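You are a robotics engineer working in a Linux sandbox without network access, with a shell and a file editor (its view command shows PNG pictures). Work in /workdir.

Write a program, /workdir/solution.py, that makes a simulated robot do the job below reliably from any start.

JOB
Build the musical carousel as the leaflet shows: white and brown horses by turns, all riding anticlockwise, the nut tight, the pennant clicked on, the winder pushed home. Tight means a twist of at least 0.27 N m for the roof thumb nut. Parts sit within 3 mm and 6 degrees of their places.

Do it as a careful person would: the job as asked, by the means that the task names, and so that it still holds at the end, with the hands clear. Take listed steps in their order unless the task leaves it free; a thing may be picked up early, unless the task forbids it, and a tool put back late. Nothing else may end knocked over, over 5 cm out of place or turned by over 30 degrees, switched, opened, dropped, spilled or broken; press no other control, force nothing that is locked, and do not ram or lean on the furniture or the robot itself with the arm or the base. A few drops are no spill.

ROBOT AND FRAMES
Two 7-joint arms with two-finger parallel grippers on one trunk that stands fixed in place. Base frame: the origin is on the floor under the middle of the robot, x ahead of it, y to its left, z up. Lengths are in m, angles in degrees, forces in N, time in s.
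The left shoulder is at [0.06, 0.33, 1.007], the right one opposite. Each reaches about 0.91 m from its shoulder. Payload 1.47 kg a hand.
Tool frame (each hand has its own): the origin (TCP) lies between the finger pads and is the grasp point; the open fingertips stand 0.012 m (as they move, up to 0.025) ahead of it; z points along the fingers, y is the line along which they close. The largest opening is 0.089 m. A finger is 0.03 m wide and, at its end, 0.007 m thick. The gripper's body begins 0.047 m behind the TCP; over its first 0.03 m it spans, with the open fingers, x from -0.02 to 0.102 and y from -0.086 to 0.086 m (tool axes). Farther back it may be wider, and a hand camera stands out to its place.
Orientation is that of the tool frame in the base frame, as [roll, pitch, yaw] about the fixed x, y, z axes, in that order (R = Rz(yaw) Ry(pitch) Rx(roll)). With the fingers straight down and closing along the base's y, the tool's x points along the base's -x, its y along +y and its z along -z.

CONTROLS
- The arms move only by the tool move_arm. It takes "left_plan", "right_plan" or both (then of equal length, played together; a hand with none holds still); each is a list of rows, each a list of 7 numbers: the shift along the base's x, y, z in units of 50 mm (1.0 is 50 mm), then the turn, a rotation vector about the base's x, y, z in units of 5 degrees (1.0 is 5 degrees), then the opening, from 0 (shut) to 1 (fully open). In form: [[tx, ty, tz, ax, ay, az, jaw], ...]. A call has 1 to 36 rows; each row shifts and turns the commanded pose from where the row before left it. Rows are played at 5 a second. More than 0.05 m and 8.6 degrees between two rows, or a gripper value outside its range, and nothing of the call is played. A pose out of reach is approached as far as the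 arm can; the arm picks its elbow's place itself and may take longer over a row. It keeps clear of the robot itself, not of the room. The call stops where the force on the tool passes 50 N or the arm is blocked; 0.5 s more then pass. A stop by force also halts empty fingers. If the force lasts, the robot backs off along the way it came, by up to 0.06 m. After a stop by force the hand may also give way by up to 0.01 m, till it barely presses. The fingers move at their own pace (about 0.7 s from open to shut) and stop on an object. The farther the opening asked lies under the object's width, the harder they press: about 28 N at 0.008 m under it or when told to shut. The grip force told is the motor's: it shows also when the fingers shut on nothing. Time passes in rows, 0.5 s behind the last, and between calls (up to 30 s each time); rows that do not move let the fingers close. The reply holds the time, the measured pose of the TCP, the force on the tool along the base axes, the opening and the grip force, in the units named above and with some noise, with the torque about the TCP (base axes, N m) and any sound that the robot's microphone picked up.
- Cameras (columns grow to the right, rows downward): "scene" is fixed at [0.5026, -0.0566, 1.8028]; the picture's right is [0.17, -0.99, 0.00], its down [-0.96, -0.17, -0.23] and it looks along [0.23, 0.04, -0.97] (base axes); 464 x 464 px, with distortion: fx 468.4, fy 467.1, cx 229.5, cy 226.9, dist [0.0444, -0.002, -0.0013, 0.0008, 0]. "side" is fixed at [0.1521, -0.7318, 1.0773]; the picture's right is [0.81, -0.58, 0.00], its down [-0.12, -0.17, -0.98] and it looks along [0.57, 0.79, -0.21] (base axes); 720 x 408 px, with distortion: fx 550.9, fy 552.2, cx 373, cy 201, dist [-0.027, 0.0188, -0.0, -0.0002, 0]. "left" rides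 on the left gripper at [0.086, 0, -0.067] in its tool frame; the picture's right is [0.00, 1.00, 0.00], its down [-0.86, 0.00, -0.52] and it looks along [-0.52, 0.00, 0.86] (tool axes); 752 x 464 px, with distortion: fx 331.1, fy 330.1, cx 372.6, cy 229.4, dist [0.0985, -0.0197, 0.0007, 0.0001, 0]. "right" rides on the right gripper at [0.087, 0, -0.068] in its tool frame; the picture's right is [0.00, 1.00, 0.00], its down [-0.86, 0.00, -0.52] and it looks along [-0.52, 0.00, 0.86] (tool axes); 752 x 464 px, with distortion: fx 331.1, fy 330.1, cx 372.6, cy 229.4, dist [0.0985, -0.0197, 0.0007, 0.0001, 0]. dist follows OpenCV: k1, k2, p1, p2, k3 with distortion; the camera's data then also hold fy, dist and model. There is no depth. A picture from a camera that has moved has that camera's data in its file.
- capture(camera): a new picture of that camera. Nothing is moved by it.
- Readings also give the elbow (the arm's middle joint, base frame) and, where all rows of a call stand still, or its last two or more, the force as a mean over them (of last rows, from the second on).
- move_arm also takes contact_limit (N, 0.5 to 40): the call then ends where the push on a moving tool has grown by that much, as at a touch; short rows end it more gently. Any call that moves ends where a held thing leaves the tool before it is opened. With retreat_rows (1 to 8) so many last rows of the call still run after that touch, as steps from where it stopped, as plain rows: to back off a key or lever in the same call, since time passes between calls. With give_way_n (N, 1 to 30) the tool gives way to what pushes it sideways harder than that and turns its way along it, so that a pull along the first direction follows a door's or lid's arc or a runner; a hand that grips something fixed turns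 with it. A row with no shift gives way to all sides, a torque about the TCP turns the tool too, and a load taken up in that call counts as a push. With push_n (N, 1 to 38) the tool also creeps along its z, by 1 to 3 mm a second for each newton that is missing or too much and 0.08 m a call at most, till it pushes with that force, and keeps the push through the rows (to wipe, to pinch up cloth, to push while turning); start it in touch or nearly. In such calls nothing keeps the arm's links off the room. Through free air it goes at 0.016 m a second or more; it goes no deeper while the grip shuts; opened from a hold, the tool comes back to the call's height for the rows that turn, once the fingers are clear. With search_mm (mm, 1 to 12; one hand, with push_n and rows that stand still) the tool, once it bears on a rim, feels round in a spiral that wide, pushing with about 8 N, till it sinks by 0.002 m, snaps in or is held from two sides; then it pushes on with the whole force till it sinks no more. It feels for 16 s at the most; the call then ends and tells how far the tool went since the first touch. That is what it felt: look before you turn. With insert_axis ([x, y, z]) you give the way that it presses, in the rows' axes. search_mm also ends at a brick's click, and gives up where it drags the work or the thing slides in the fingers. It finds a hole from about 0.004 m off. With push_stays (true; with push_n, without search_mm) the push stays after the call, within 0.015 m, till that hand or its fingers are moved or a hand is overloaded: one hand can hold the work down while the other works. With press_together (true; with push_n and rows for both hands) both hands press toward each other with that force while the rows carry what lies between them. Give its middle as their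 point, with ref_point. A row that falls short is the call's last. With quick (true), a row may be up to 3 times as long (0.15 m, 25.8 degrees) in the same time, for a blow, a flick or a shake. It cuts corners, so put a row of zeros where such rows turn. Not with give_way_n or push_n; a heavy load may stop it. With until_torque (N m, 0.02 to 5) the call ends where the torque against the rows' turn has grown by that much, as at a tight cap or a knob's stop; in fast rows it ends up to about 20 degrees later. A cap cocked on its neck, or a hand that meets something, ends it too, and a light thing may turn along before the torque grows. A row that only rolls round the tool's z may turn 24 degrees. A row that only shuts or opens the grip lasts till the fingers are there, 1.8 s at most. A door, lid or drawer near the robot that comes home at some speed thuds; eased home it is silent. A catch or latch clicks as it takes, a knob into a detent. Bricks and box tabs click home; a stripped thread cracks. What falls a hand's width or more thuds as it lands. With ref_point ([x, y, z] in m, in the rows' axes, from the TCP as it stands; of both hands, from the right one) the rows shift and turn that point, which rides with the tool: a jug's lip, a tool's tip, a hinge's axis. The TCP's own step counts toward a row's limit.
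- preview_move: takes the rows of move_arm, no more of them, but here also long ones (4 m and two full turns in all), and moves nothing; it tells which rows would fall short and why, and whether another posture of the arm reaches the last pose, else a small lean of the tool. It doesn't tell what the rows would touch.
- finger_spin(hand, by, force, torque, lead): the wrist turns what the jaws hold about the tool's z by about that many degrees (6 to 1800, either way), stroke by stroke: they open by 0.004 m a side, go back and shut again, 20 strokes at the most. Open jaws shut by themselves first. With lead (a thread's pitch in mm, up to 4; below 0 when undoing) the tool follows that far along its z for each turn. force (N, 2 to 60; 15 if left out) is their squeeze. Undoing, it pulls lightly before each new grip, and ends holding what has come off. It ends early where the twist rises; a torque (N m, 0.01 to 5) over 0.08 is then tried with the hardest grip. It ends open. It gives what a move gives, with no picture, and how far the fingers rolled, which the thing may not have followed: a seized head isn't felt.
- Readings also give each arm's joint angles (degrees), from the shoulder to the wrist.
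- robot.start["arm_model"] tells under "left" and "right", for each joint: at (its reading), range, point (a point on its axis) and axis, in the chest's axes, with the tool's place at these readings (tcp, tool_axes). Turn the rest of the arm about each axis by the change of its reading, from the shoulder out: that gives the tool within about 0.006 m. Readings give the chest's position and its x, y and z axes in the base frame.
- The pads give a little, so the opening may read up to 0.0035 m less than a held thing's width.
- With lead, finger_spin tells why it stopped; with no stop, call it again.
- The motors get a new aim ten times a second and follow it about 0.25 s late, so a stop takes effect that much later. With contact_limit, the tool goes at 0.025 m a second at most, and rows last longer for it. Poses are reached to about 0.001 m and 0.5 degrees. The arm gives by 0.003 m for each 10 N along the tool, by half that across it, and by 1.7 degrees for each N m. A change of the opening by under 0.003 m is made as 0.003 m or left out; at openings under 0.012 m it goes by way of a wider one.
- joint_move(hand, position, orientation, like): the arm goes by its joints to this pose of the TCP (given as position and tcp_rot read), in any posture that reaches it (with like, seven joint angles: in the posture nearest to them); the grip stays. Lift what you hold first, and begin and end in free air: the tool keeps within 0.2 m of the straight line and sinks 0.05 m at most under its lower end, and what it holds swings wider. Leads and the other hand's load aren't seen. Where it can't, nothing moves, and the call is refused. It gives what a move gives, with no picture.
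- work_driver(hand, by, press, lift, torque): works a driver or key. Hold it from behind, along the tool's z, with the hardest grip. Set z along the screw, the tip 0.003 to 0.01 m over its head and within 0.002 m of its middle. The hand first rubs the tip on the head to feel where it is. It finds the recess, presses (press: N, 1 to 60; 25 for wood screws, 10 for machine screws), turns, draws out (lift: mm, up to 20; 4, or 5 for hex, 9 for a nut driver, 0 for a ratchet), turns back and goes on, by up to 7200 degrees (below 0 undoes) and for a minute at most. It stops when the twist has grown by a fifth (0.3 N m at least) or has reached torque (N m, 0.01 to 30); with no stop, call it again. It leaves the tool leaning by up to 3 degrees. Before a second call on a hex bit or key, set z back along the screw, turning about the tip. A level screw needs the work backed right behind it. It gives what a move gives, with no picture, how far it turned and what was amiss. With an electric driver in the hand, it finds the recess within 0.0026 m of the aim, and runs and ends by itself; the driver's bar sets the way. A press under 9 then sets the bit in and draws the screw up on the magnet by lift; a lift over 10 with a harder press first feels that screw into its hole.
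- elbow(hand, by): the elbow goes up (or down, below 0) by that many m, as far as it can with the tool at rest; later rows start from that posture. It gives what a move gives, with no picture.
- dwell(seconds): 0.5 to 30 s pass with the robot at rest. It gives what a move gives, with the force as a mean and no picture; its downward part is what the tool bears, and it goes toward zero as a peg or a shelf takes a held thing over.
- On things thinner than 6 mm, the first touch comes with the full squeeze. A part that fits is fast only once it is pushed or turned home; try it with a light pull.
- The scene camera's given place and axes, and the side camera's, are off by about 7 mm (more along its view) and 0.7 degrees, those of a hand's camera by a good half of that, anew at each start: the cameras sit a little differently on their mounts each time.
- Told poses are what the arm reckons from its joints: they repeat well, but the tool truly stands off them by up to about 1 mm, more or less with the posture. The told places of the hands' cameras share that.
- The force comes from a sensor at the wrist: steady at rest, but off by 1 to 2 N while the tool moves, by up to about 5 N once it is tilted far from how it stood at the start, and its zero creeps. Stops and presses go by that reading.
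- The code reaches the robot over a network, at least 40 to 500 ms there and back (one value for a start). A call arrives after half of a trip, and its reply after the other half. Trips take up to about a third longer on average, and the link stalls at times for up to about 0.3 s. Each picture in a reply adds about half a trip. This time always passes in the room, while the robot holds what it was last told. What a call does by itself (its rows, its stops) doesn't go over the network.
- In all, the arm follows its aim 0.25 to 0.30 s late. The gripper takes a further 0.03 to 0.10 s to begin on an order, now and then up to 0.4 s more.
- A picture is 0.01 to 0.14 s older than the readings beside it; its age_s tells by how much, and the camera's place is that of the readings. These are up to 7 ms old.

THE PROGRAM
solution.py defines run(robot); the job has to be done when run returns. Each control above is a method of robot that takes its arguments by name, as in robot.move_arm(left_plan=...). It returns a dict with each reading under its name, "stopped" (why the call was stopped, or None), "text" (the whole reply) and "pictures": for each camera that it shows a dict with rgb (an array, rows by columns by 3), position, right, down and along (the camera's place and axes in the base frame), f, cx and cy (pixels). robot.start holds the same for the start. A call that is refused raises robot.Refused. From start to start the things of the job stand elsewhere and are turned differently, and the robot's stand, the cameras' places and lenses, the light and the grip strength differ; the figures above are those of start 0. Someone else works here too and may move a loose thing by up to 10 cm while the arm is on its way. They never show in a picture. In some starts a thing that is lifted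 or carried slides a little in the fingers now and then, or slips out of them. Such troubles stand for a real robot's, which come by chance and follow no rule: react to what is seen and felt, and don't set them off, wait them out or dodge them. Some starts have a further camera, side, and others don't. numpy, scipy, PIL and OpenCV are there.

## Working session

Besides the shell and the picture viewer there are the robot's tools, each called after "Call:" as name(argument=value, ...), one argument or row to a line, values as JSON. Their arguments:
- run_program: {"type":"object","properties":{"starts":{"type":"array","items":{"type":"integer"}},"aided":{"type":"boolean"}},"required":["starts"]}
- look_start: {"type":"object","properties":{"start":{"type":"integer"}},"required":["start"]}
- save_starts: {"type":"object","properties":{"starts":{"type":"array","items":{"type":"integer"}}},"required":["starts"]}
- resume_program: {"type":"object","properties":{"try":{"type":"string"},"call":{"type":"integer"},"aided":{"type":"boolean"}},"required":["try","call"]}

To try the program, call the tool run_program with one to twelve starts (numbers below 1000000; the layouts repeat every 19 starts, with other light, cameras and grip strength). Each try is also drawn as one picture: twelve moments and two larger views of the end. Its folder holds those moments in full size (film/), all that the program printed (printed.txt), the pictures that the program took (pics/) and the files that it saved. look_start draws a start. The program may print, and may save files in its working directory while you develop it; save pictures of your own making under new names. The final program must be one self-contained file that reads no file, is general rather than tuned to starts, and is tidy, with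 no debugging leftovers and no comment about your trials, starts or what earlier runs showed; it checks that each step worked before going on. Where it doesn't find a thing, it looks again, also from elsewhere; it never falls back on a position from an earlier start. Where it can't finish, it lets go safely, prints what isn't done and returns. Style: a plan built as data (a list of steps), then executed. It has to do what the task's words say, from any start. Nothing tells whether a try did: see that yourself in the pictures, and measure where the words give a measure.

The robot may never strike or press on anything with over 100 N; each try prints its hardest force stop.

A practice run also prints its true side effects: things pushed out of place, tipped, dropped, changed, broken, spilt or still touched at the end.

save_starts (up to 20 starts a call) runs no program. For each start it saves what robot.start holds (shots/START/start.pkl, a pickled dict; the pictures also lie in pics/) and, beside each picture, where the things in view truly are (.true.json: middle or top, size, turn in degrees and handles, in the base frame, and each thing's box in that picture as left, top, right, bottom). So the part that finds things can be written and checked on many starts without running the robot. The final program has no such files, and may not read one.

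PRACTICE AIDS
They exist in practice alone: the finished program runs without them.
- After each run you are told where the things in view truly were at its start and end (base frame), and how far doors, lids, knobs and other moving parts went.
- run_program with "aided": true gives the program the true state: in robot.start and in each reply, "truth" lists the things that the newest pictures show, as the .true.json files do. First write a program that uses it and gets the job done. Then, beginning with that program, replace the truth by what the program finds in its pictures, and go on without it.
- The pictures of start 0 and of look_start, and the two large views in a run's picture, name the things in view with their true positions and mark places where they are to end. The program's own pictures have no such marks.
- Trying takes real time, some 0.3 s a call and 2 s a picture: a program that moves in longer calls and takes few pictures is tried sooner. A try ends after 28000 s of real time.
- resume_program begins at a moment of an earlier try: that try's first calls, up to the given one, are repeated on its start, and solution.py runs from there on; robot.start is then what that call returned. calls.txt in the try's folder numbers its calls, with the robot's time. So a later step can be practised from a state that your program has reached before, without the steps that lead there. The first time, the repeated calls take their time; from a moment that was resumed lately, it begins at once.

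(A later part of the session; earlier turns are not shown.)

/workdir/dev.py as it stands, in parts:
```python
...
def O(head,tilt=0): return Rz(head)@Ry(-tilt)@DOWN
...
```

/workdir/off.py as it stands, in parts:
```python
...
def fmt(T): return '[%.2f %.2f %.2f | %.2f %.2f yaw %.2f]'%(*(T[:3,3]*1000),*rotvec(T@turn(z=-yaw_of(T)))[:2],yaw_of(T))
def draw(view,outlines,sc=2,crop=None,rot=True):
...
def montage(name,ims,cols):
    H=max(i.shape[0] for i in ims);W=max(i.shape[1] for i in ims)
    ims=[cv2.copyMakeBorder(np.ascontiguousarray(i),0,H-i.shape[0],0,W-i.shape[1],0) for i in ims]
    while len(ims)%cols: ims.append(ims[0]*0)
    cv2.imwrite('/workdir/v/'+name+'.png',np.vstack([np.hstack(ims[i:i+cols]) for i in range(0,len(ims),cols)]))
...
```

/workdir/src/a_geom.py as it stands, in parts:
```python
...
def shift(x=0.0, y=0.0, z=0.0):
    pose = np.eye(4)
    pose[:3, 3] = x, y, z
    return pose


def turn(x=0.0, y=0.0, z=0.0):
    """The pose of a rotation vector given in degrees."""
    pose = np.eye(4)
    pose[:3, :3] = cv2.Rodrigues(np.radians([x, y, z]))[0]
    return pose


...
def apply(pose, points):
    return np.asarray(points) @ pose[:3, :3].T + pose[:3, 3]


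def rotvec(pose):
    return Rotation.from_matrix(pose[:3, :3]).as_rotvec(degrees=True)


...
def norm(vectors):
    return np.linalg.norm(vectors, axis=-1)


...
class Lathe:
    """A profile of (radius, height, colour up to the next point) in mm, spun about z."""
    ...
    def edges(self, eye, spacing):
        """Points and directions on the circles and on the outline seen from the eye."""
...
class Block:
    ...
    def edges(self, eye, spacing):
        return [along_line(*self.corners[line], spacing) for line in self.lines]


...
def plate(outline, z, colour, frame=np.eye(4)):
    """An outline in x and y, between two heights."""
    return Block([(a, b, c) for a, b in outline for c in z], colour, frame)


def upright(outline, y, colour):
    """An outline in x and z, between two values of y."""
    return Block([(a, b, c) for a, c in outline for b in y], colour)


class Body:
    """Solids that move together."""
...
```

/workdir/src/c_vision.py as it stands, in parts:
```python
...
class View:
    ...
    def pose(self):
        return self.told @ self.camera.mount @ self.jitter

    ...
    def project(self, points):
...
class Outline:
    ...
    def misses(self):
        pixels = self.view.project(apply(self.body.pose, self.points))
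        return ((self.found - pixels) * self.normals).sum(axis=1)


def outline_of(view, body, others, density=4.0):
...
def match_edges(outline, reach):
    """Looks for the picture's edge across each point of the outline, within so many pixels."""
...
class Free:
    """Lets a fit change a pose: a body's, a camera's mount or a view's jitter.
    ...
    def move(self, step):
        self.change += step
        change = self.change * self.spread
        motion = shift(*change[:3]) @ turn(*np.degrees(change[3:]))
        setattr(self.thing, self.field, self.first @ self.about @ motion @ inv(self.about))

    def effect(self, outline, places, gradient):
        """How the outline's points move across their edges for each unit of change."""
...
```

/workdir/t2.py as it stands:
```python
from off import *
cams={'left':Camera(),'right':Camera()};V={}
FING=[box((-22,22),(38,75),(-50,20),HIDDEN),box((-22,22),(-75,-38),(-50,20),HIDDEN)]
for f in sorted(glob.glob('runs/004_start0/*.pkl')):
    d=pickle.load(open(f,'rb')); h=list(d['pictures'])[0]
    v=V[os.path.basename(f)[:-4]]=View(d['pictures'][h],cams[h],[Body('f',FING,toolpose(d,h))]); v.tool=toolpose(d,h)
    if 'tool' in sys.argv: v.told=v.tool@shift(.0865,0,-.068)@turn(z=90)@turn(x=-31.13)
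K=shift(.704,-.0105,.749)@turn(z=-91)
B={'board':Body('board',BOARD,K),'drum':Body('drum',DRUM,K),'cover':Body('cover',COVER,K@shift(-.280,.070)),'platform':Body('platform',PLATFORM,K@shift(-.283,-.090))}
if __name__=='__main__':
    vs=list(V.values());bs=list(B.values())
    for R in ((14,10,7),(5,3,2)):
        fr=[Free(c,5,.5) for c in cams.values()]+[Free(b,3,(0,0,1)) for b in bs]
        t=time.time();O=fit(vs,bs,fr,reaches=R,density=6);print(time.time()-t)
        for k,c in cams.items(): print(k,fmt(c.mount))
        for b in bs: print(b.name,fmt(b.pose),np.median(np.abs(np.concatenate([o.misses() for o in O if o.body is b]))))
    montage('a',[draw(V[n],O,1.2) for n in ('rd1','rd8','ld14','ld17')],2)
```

View /workdir/v/a.png

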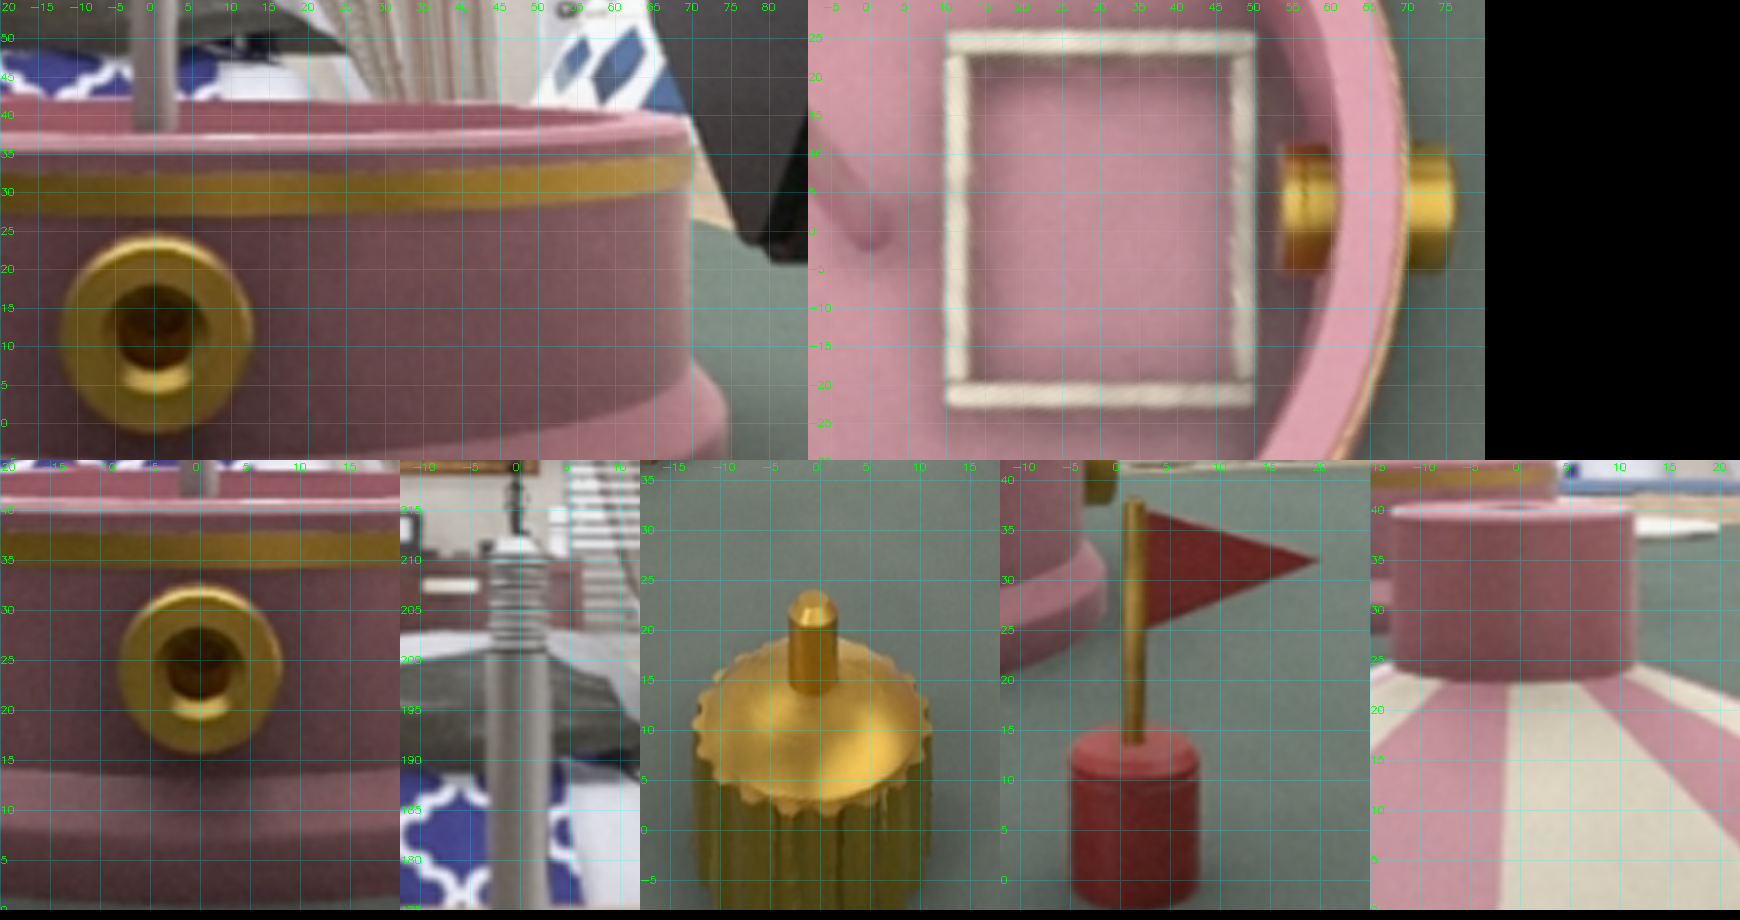

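View /workdir/v/b.png

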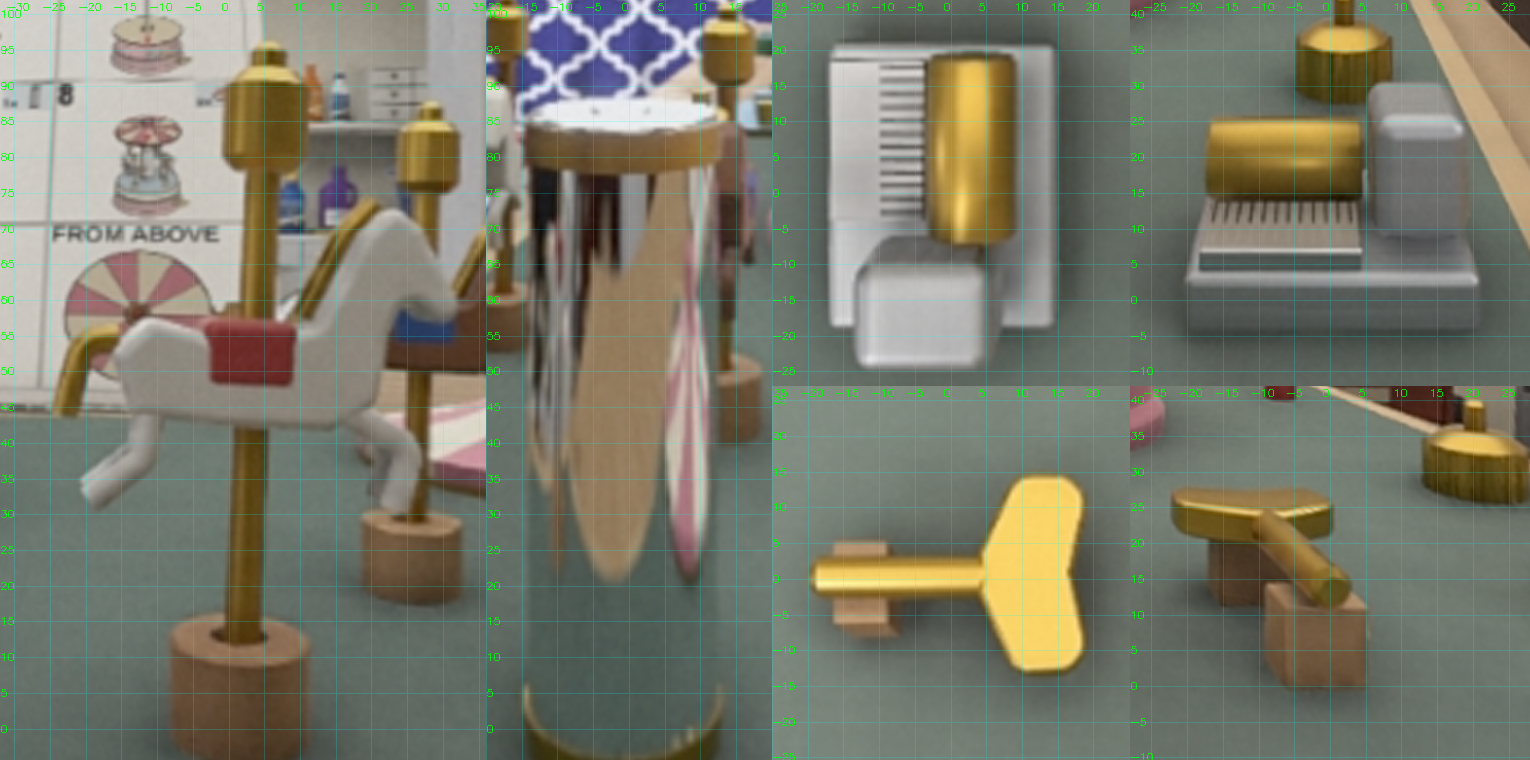

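```bash
cd /workdir; cat > dims_src.py <<'E'
BOARD = [box((-<bi=352>, <bi>), (-<bj=157>, <bj>), (-7, 0), FELT),
         box((-360, 360), (-165, 165), (-7, -0.05), WOOD)]
DRUM = [Lathe([(<d0=69>, 0.3, PINK), (<d0>, <d1=6>, PINK), (<d2=65>, <d3=10>, PINK), (<d2>, <d4=34>, BRASS), (<d5=65.3>, <d6=37.3>, PINK), (<d7=64.7>, <d8=40>, PINK),
               (<d9=58>, <d8>, PINK), (<d9>, <d10=10>, PINK), (<d11=3>, <d10>, STEEL), (<d11>, 209.5, STEEL), (1.5, 211, STEEL), (0, 211)]),
        Lathe([(0, <u0=52>, BRASS), (<u1=8>, <u0>, BRASS), (<u1>, <u2=72>, BRASS), (<u3=4.3>, <u2>, HOLE), (0, <u2>)], shift(0,<uy=0>*MM,<uz=24>*MM) @ ALONG_X),
        box((<f0=11>, <f1=13.5>), (-<f2=23>, <f2>), (<d10>, <fz=16>), CREAM), box((<f3=46.5>, <f4=49>), (-<f2>, <f2>), (<d10>, <fz>), CREAM),
        box((<f0>, <f4>), (<f5=20.5>, <f2>), (<d10>, <fz>), CREAM), box((<f0>, <f4>), (-<f2>, -<f5>), (<d10>, <fz>), CREAM)]
COVER = [Lathe([(0, 0.1, CREAM), (<c0=66>, 0.1, CREAM), (<c0>, <c1=3>, CREAM), (<c2=11>, <c1>, CREAM), (<c2>, <c3=15>, CREAM), (<c4=3.3>, <c3>, HOLE), (0, <c3>)])]
PLATFORM = [Lathe([(0, 0.1, BLUE), (<p0=63>, 0.1, BRASS), (<p0>, <p1=4>, BRASS), (<p2=61.5>, <p1>, BLUE), (<p3=11>, <p1>, BLUE), (<p3>, <p4=18>, BLUE), (<p5=3.3>, <p4>, HOLE), (0, <p4>)]),
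            *[Lathe([(<s0=5>, <p1>, BRASS), (<s0>, <s1=16>, BRASS), (<s2=3.8>, <s1>, BRASS), (<s3=2.8>, <s4=15>, HOLE), (0, <s4>)], turn(z=a) @ shift(<sr=44>*MM)) for a in (0, 90, 180, 270)]]
ROOF = [Lathe([(0, 0.1, BRASS), (<r0=68>, 0.1, BRASS), (<r0>, <r1=2>, MIRROR), (<r0>, <r2=6>, MIRROR), (<r3=12>, <r4=24>, PINK), (<r3>, <r5=40>, PINK), (<r6=3.3>, <r5>, HOLE), (0, <r5>)])]
COLUMN = [Lathe([(0, 0.1, BRASS), (<k0=13>, 0.1, BRASS), (<k0>, <k1=4>, MIRROR), (<k2=12.6>, <k1>, MIRROR), (<k2>, <k3=81>, BRASS), (<k0>, <k3>, BRASS), (<k0>, <k4=85>, WHITE), (<k5=12>, <k6=86>, WHITE), (<k7=3.5>, <k6>, HOLE), (0, <k6>)])]
NUT = [Lathe([(0, 0.1, BRASS), (<n0=11.8>, 0.1, BRASS), (<n0>, <n1=12>, BRASS), (<n2=2.4>, <n3=16>, BRASS), (<n2>, <n4=23>, BRASS), (1.4, <n5=24>, BRASS), (0, <n5>)])]
PENNANT = [Lathe([(0, 0.1, RED), (<e0=6.5>, 0.1, RED), (<e0>, <e1=12.5>, RED), (4.5, <e2=14>, RED), (1.1, <e2>, BRASS), (1.1, <e3=38>, BRASS), (0, <e3>)]),
           upright([(1, <e4=25>), (1, <e5=37>), (<e6=19>, <e7=31.7>)], (-0.3, 0.3), RED)]
MOVEMENT = [box((-<m0=16>, <m0>), (-<m1=20>, <m1>), (0.1, <m2=6>), STEEL), box((<m3=-10>, <m4=7>), (<m5=-18>, <m6=-6>), (<m2>, <m7=26>), STEEL),
            Lathe([(0, <m8=-5>, BRASS), (<m9=6>, <m8>, BRASS), (<m9>, <m10=18>, BRASS), (0, <m10>)], shift(<m11=4>*MM, 0, <m12=14>*MM) @ ALONG_Y)]
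WINDER = [Lathe([(0, <w0=-19.5>, BRASS), (<w1=2.5>, <w0>, BRASS), (<w1>, 6, BRASS), (0, 6)], ALONG_X),
          *[plate([(<w2=3.5>, 0), (<w3=9.5>, s*<w4=13>), (<w5=12>, s*14), (<w6=16.5>, s*13.7), (<w7=18.7>, s*11), (<w8=16.5>, 0)], (-<w9=2.5>, <w9>), BRASS) for s in (-1, 1)]]
HOLDER = [Lathe([(<h0=9>, 0, BROWN), (<h0>, <h1=12>, BROWN), (3.5, <h1>, HOLE), (0, <h1>-1)])]
REST = [box((<t0=-16.5>, <t1=-8.5>), (-<t2=5>, <t2>), (0, <t3=12.5>), BROWN), box((<t4=7>, <t5=15>), (-<t6=5>, <t6>), (0, <t3>), BROWN)]
HORSE = [Lathe([(0, 0, BRASS), (<o0=2.5>, 0, BRASS), (<o0>, <o1=78>, BRASS), (<o2=6>, <o3=79>, BRASS), (<o2>, <o4=90>, BRASS), (2.5, <o5=93>, BRASS), (2.3, <o6=96>, BRASS), (0, <o6>)]),
         upright([(<a0=-16>, <a1=56.5>), (<a2=-19>, 51), (<a3=-17>, <a4=44>), (12, <a5=43>), (<a6=17>, 47), (<a6>, <a7=56>)], (-<a8=5.5>, <a8>), WHITE),
         upright([(<b0=7>, 56), (<b1=17>, 52), (<b2=20>, 70), (<b3=16.5>, <b4=73>)], (-<b5=4>, <b5>), WHITE),
         upright([(<b3>, <b4>), (<g0=21>, <g1=71.5>), (<g2=27.5>, 61), (25.5, <g3=58>), (17.5, <g4=62>)], (-<b5>, <b5>), WHITE),
         box((-<i0=6>, <i0>), (-<i1=6.3>, <i1>), (<i2=49>, <i3=57.5>), RED),
         upright([(<j0=4>, 58), (8, 58), (16.5, 73), (<j1=14.5>, <j2=74.5>)], (-1.6, 1.6), BRASS),
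         upright([(-18, 56), (-18, 52.5), (-24, 51), (<l0=-26>, <l1=54>)], (-1.7, 1.7), BRASS),
         upright([(<l2=-23.3>, 53), (<l3=-26.7>, 53), (<l4=-28>, <l5=43>), (<l6=-24.6>, <l5>)], (-1.7, 1.7), BRASS),
         *[upright(o, (s*<q0=1.5>, s*<q1=5>), WHITE) for s in (-1, 1) for o in ([(12, 43), (16, 46), (<q2=23>, 41), (20, 38)], [(<q3=19.5>, 40), (<q2>, 41), (<q4=22>, <q5=31.5>), (<q6=18.5>, <q5>)], [(-17, 44), (-13, 44), (<q7=-14>, 36.5), (<q8=-17.5>, 38.5)], [(<q7>, 36.5), (<q8>, 38.5), (<q9=-23.5>, 33.5), (-21.5, <q10=31>)])]]
E
cat > dims.py <<'E'
from t2 import *
import re
from scipy.spatial import cKDTree
src=open('dims_src.py').read(); P={k:float(v) for k,v in re.findall(r'<(\w+)=([-\d.]+)>',src)}; P0=dict(P)
defs={m.group(1):m.group(2) for m in re.finditer(r'^(\w+) = (.*?)(?=^\w+ =|\Z)',src,re.S|re.M)}
def build(n,P): return eval(re.sub(r'<(\w+)(=[-\d.]+)?>',lambda m:'(%r)'%float(P[m.group(1)]),defs[n]))
cams['left'].mount=shift(-.0023,.0007,-.0093)@turn(-.4,.1,.3); cams['right'].mount=shift(.0003,-.0015,-.0085)@turn(.1,.25,-.13)
K=shift(.7048,-.0112,.749)@turn(z=-91.05)
L=[('BOARD',0,0),('DRUM',0,0),('COVER',-280,70),('PLATFORM',-284,-90),('ROOF',275,60),('COLUMN',285,-65),('NUT',-90,-130),('PENNANT',40.5,-130),('MOVEMENT',-165,-125),('WINDER',-165,-50),('REST',-165,-50)]
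HP=[(136,-130),(226,-130),(316,-130),(181,-65)]
L+=[('HOLDER',*p) for p in HP]+[('HORSE',*p) for p in HP]
bs=[Body(n,build(n,P),K@shift(x*MM,y*MM,.015*(n=='WINDER'))@turn(y=2.5*(n=='HORSE'))) for n,x,y in L]
vs=list(V.values())
def lens(c,d):
    for v in vs:
        if v.camera is c: v.focal=v.focal+d[0]+np.array([0,d[4]]); v.middle=v.middle+d[1:3]; v.dist=v.dist+[d[3]/100,0,0,0,0]
LE={c:np.zeros(5) for c in cams.values()}
fr=[Free(c,5,.5) for c in cams.values()]+[Free(b,(3,3,1 if b.name=='WINDER' else 0),(2,2,2) if b.name=='HORSE' else (0,0,1)) for b in bs]
if 'jit' in sys.argv: fr+=[Free(v,.1,.02) for v in vs]
names=list(P); ix={k:i for i,k in enumerate(names)}; n0=6*len(fr); N=n0+10+len(P)
for it,reach in enumerate((5,4,3,3,2,2,2,2)):
    A=np.zeros((N,N));g=np.zeros(N);O=[]
    pert={n:{k:build(n,{**P,k:P[k]+1e-3}) for k in set(re.findall(r'<(\w+)',defs[n]))} for n in defs} if it>0 else {n:{} for n in defs}
    for v in vs:
        for b in bs:
            if b.name not in('BOARD','DRUM','COVER','PLATFORM','ROOF') and norm(b.pose[:3,3]-v.eye)>0.27: continue
            o=outline_of(v,b,bs,4.)
            if len(o.points)<5: continue
            match_edges(o,reach);O.append(o)
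            pl=apply(b.pose,o.points);px=v.project(pl)
            gr=((v.project(pl[:,None]+1e-5*np.eye(3))-px[:,None])*o.normals[:,None]).sum(2)/1e-5
            J=np.zeros((len(pl),N)); J[:,:n0]=np.hstack([f.effect(o,pl,gr) for f in fr])
            ci=list(cams.values()).index(v.camera)
            for k in range(5):
                e=np.eye(5)[k]*.01; lens(v.camera,e); J[:,n0+5*ci+k]=((v.project(pl)-px)*o.normals).sum(1)/.01; lens(v.camera,-e)
            eye=apply(inv(b.pose),v.eye); gl=gr@b.pose[:3,:3]
            for k,S in pert[b.name].items():
                pts=[e[0] for s,s0 in zip(S,b.solids) if (not np.array_equal(s.corners,s0.corners) if isinstance(s,Block) else not(np.array_equal(s.r,s0.r) and np.array_equal(s.z,s0.z) and np.array_equal(s.frame,s0.frame))) for e in s.edges(eye,4*norm(eye-s0.centre)/v.focal[0])]
                pts=np.concatenate(pts); d,j=cKDTree(pts).query(o.points)
                J[:,n0+10+ix[k]]=(d<5e-6)*((pts[j]-o.points)*gl).sum(1)/1e-3
            m=o.misses();w=o.weights/(1+(m/(.4*reach))**2)**2
            A+=J.T@(J*w[:,None]);g+=J.T@(w*m)
    pr=np.r_[np.ones(n0),np.full(10,.1 if 'lens' in sys.argv else 1e9),np.full(len(P),4.)]
    cur=np.r_[np.concatenate([f.change for f in fr]),*LE.values(),[P[k]-P0[k] for k in names]]
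    st=np.linalg.solve(A+np.diag(pr),g-pr*cur)*1.3
    print(it,np.median(np.abs(np.concatenate([o.misses() for o in O]))))
    for i,f in enumerate(fr): f.move(st[6*i:6*i+6])
    for i,c in enumerate(cams.values()): LE[c]+=st[n0+5*i:n0+5*i+5]; lens(c,st[n0+5*i:n0+5*i+5])
    for k in names: P[k]+=st[n0+10+ix[k]]
    for b in bs: b.solids=build(b.name,P)
for k,c in cams.items(): print(k,fmt(c.mount),LE[c])
if 'v' in sys.argv:
    print(fmt(bs[0].pose))
    for b in bs[1:]: print(b.name,fmt(inv(bs[0].pose)@b.pose))
    print(' '.join('%s=%.1f'%kv for kv in P.items()))
    print('jit',np.std([np.r_[v.jitter[:3,3]*1000,rotvec(v.jitter)] for v in vs],axis=0))
    montage('a',[draw(V[n],O,1.2) for n in ('rd1','rh0','ld7','ld9')],2)
E
(python3 dims.py tool lens | tail -3 > o1.txt &  python3 dims.py lens | tail -3 > o2.txt; wait); cat o1.txt o2.txt;  (python3 dims.py jit | tail -3 > o1.txt & python3 dims.py jit lens v | tail -24 > o2.txt; wait); cat o1.txt o2.txt
```

```text
7 0.347256198525435
left [-1.14 1.64 -9.11 | -0.18 -0.28 yaw 0.13] [-0.63 -0.27 -0.59 -0.02  0.14]
right [0.56 -1.15 -6.73 | 0.14 0.23 yaw -0.13] [ 0.07 -0.44 -0.31  0.12  0.25]
7 0.44235650449989117
left [-0.98 1.77 -10.36 | -0.22 -0.34 yaw 0.17] [-0.81  0.55 -0.88  0.09  0.5 ]
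right [0.72 -1.44 -7.07 | 0.03 0.18 yaw -0.13] [ 1.39 -0.16  0.15 -0.25  0.03]
7 0.31085585057735043
left [-0.98 1.94 -10.72 | -0.31 -0.37 yaw 0.22] [ 0.  0. -0. -0.  0.]
right [0.85 -1.07 -6.43 | 0.14 0.18 yaw -0.12] [ 0. -0. -0. -0.  0.]
7 0.3094969317316897
left [-0.96 1.69 -10.45 | -0.20 -0.36 yaw 0.23] [-0.37  0.07 -1.08 -0.02  0.33]
right [0.77 -1.25 -6.83 | 0.12 0.15 yaw -0.12] [ 0.87 -0.3  -0.13 -0.16  0.04]
[704.62 -11.21 749.00 | 0.00 0.00 yaw -91.12]
DRUM [0.31 0.06 0.00 | 0.00 0.00 yaw 0.22]
COVER [-280.63 70.01 0.00 | 0.00 0.00 yaw 0.07]
PLATFORM [-283.60 -90.20 0.00 | 0.00 0.00 yaw -0.01]
ROOF [275.86 60.02 0.00 | 0.00 0.00 yaw 0.07]
COLUMN [285.38 -64.70 0.00 | 0.00 0.00 yaw 0.07]
NUT [-90.30 -130.30 0.00 | 0.00 0.00 yaw 0.07]
PENNANT [40.81 -130.29 0.00 | 0.00 0.00 yaw 0.14]
MOVEMENT [-164.68 -125.21 0.00 | 0.00 0.00 yaw 0.22]
WINDER [-164.64 -50.09 14.90 | 0.00 0.00 yaw -0.01]
REST [-165.92 -50.13 0.00 | 0.00 0.00 yaw 0.04]
HOLDER [136.03 -130.27 0.00 | 0.00 0.00 yaw 0.07]
HOLDER [226.03 -130.28 0.00 | 0.00 0.00 yaw 0.07]
HOLDER [316.14 -130.30 0.00 | 0.00 0.00 yaw 0.07]
HOLDER [180.94 -65.08 0.00 | 0.00 0.00 yaw 0.07]
HORSE [135.97 -130.41 0.01 | -1.70 2.78 yaw -0.09]
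HORSE [226.06 -130.15 0.00 | -1.72 2.71 yaw 0.37]
HORSE [316.15 -130.15 -0.00 | -1.44 2.61 yaw 0.56]
HORSE [180.88 -64.89 0.01 | -1.43 2.86 yaw 0.32]
bi=352.7 bj=157.3 d0=69.4 d1=6.1 d2=65.5 d3=10.0 d4=33.3 d5=65.3 d6=38.7 d7=64.3 d8=39.9 d9=58.2 d10=11.5 d11=3.0 u0=52.0 u1=7.8 u2=72.1 u3=4.4 uy=-0.4 uz=23.7 f0=11.0 f1=13.4 f2=23.8 fz=16.4 f3=46.9 f4=49.6 f5=20.9 c0=65.8 c1=4.0 c2=11.7 c3=14.9 c4=3.2 p0=63.6 p1=4.3 p2=61.8 p3=11.6 p4=17.9 p5=3.3 s0=5.9 s1=16.4 s2=2.8 s3=2.8 s4=16.5 sr=45.0 r0=68.3 r1=2.6 r2=7.7 r3=11.8 r4=24.5 r5=39.8 r6=3.2 k0=12.9 k1=4.9 k2=12.0 k3=79.9 k4=85.2 k5=12.1 k6=86.3 k7=3.8 n0=11.8 n1=12.5 n2=2.4 n3=16.1 n4=23.0 n5=23.8 e0=6.4 e1=12.5 e2=14.0 e3=37.4 e4=24.8 e5=36.8 e6=19.6 e7=30.8 m0=14.8 m1=19.6 m2=7.1 m3=-9.3 m4=6.6 m5=-18.1 m6=-6.4 m7=25.6 m8=-4.8 m9=5.9 m10=18.6 m11=4.1 m12=14.1 w0=-19.2 w1=2.4 w2=3.3 w3=9.3 w4=12.9 w5=12.0 w6=16.3 w7=18.8 w8=16.8 w9=2.7 h0=9.4 h1=12.2 t0=-16.4 t1=-8.8 t2=5.8 t3=12.1 t4=7.0 t5=15.1 t6=5.3 o0=2.4 o1=77.7 o2=5.9 o3=79.6 o4=89.8 o5=93.0 o6=95.6 a0=-15.9 a1=56.4 a2=-19.3 a3=-16.4 a4=43.6 a5=42.9 a6=16.0 a7=55.9 a8=5.4 b0=6.6 b1=16.3 b2=19.9 b3=16.6 b4=73.3 b5=5.4 g0=20.5 g1=71.2 g2=26.3 g3=58.4 g4=61.9 i0=7.1 i1=6.0 i2=48.8 i3=57.2 j0=4.1 j1=14.3 j2=74.9 l0=-25.8 l1=53.8 l2=-23.1 l3=-25.9 l4=-27.6 l5=42.9 l6=-24.1 q0=2.2 q1=4.7 q2=22.3 q3=19.5 q4=20.8 q5=32.5 q6=18.0 q7=-14.1 q8=-17.1 q9=-23.3 q10=30.7
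jit [0.2  0.13 0.12 0.02 0.03 0.01]
```

```bash
cd /workdir; cat >> dims.py <<'E'
if 'v' in sys.argv:
    pickle.dump(([(b.name,b.pose) for b in bs],{k:c.mount for k,c in cams.items()}),open('fit004.pkl','wb'))
E
sed -i 's/Free(v,.1,.02)/Free(v,.3,.06)/' dims.py; python3 dims.py tool jit v | tail -24
```

```text
7 0.22784776985645283
left [-0.89 1.67 -9.76 | -0.26 -0.32 yaw 0.15] [-0. -0. -0. -0.  0.]
right [0.80 -1.05 -6.64 | 0.11 0.23 yaw -0.13] [ 0. -0. -0. -0. -0.]
[704.57 -11.11 749.00 | 0.00 0.00 yaw -91.08]
DRUM [-0.00 -0.07 0.00 | 0.00 0.00 yaw 0.21]
COVER [-280.41 70.06 0.00 | 0.00 0.00 yaw 0.04]
PLATFORM [-283.39 -90.21 0.00 | 0.00 0.00 yaw -0.00]
ROOF [275.37 59.94 0.00 | 0.00 0.00 yaw 0.03]
COLUMN [284.75 -64.94 0.00 | 0.00 0.00 yaw 0.03]
NUT [-90.02 -130.30 0.00 | 0.00 0.00 yaw 0.03]
PENNANT [40.00 -130.25 0.00 | 0.00 0.00 yaw 0.22]
MOVEMENT [-165.19 -125.26 0.00 | 0.00 0.00 yaw 0.28]
WINDER [-164.36 -49.94 15.00 | 0.00 0.00 yaw -0.79]
REST [-165.67 -50.17 0.00 | 0.00 0.00 yaw 0.14]
HOLDER [135.06 -130.21 0.00 | 0.00 0.00 yaw 0.03]
HOLDER [225.18 -130.33 0.00 | 0.00 0.00 yaw 0.03]
HOLDER [315.34 -130.44 0.00 | 0.00 0.00 yaw 0.03]
HOLDER [180.19 -65.13 0.00 | 0.00 0.00 yaw 0.03]
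HORSE [134.93 -130.35 0.05 | -1.78 2.88 yaw 0.07]
HORSE [225.14 -130.29 0.04 | -1.80 2.73 yaw 0.26]
HORSE [315.43 -130.24 0.03 | -1.61 2.74 yaw 0.48]
HORSE [179.98 -65.10 0.05 | -1.53 2.94 yaw 0.28]
bi=352.5 bj=157.3 d0=69.1 d1=6.6 d2=65.6 d3=10.1 d4=33.6 d5=65.6 d6=37.4 d7=64.4 d8=40.1 d9=57.9 d10=11.9 d11=3.0 u0=51.9 u1=7.7 u2=71.9 u3=4.4 uy=-0.3 uz=23.9 f0=11.2 f1=13.5 f2=23.8 fz=16.3 f3=46.8 f4=49.4 f5=20.8 c0=65.9 c1=4.0 c2=11.7 c3=14.9 c4=3.2 p0=63.7 p1=4.2 p2=61.9 p3=11.6 p4=17.8 p5=3.3 s0=5.9 s1=16.3 s2=2.8 s3=2.9 s4=16.1 sr=45.1 r0=68.3 r1=2.7 r2=8.0 r3=11.8 r4=24.7 r5=40.1 r6=3.2 k0=13.0 k1=5.3 k2=12.3 k3=80.0 k4=85.3 k5=12.2 k6=86.3 k7=3.9 n0=11.8 n1=12.5 n2=2.5 n3=15.8 n4=23.1 n5=24.0 e0=6.3 e1=13.1 e2=14.1 e3=37.5 e4=25.0 e5=36.8 e6=19.6 e7=30.9 m0=15.7 m1=19.5 m2=7.4 m3=-9.4 m4=7.0 m5=-18.1 m6=-6.2 m7=25.7 m8=-4.9 m9=5.9 m10=18.6 m11=4.8 m12=14.2 w0=-19.0 w1=2.6 w2=3.4 w3=9.3 w4=12.9 w5=11.9 w6=16.3 w7=18.6 w8=16.7 w9=2.8 h0=9.4 h1=13.0 t0=-16.4 t1=-8.8 t2=5.8 t3=12.1 t4=7.1 t5=15.1 t6=5.2 o0=2.4 o1=77.7 o2=5.9 o3=79.9 o4=90.0 o5=93.1 o6=95.1 a0=-15.8 a1=56.4 a2=-19.5 a3=-16.5 a4=43.7 a5=43.1 a6=16.1 a7=56.0 a8=5.4 b0=7.2 b1=16.4 b2=19.9 b3=16.6 b4=73.4 b5=5.4 g0=20.4 g1=71.3 g2=26.4 g3=58.6 g4=61.9 i0=7.1 i1=6.0 i2=48.9 i3=57.3 j0=4.1 j1=15.2 j2=74.8 l0=-25.7 l1=54.1 l2=-23.1 l3=-25.8 l4=-27.2 l5=42.9 l6=-24.2 q0=2.2 q1=4.8 q2=22.3 q3=19.6 q4=20.9 q5=32.6 q6=18.0 q7=-14.2 q8=-17.1 q9=-23.3 q10=30.7
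jit [0.16 0.16 0.2  0.03 0.02 0.03]
```

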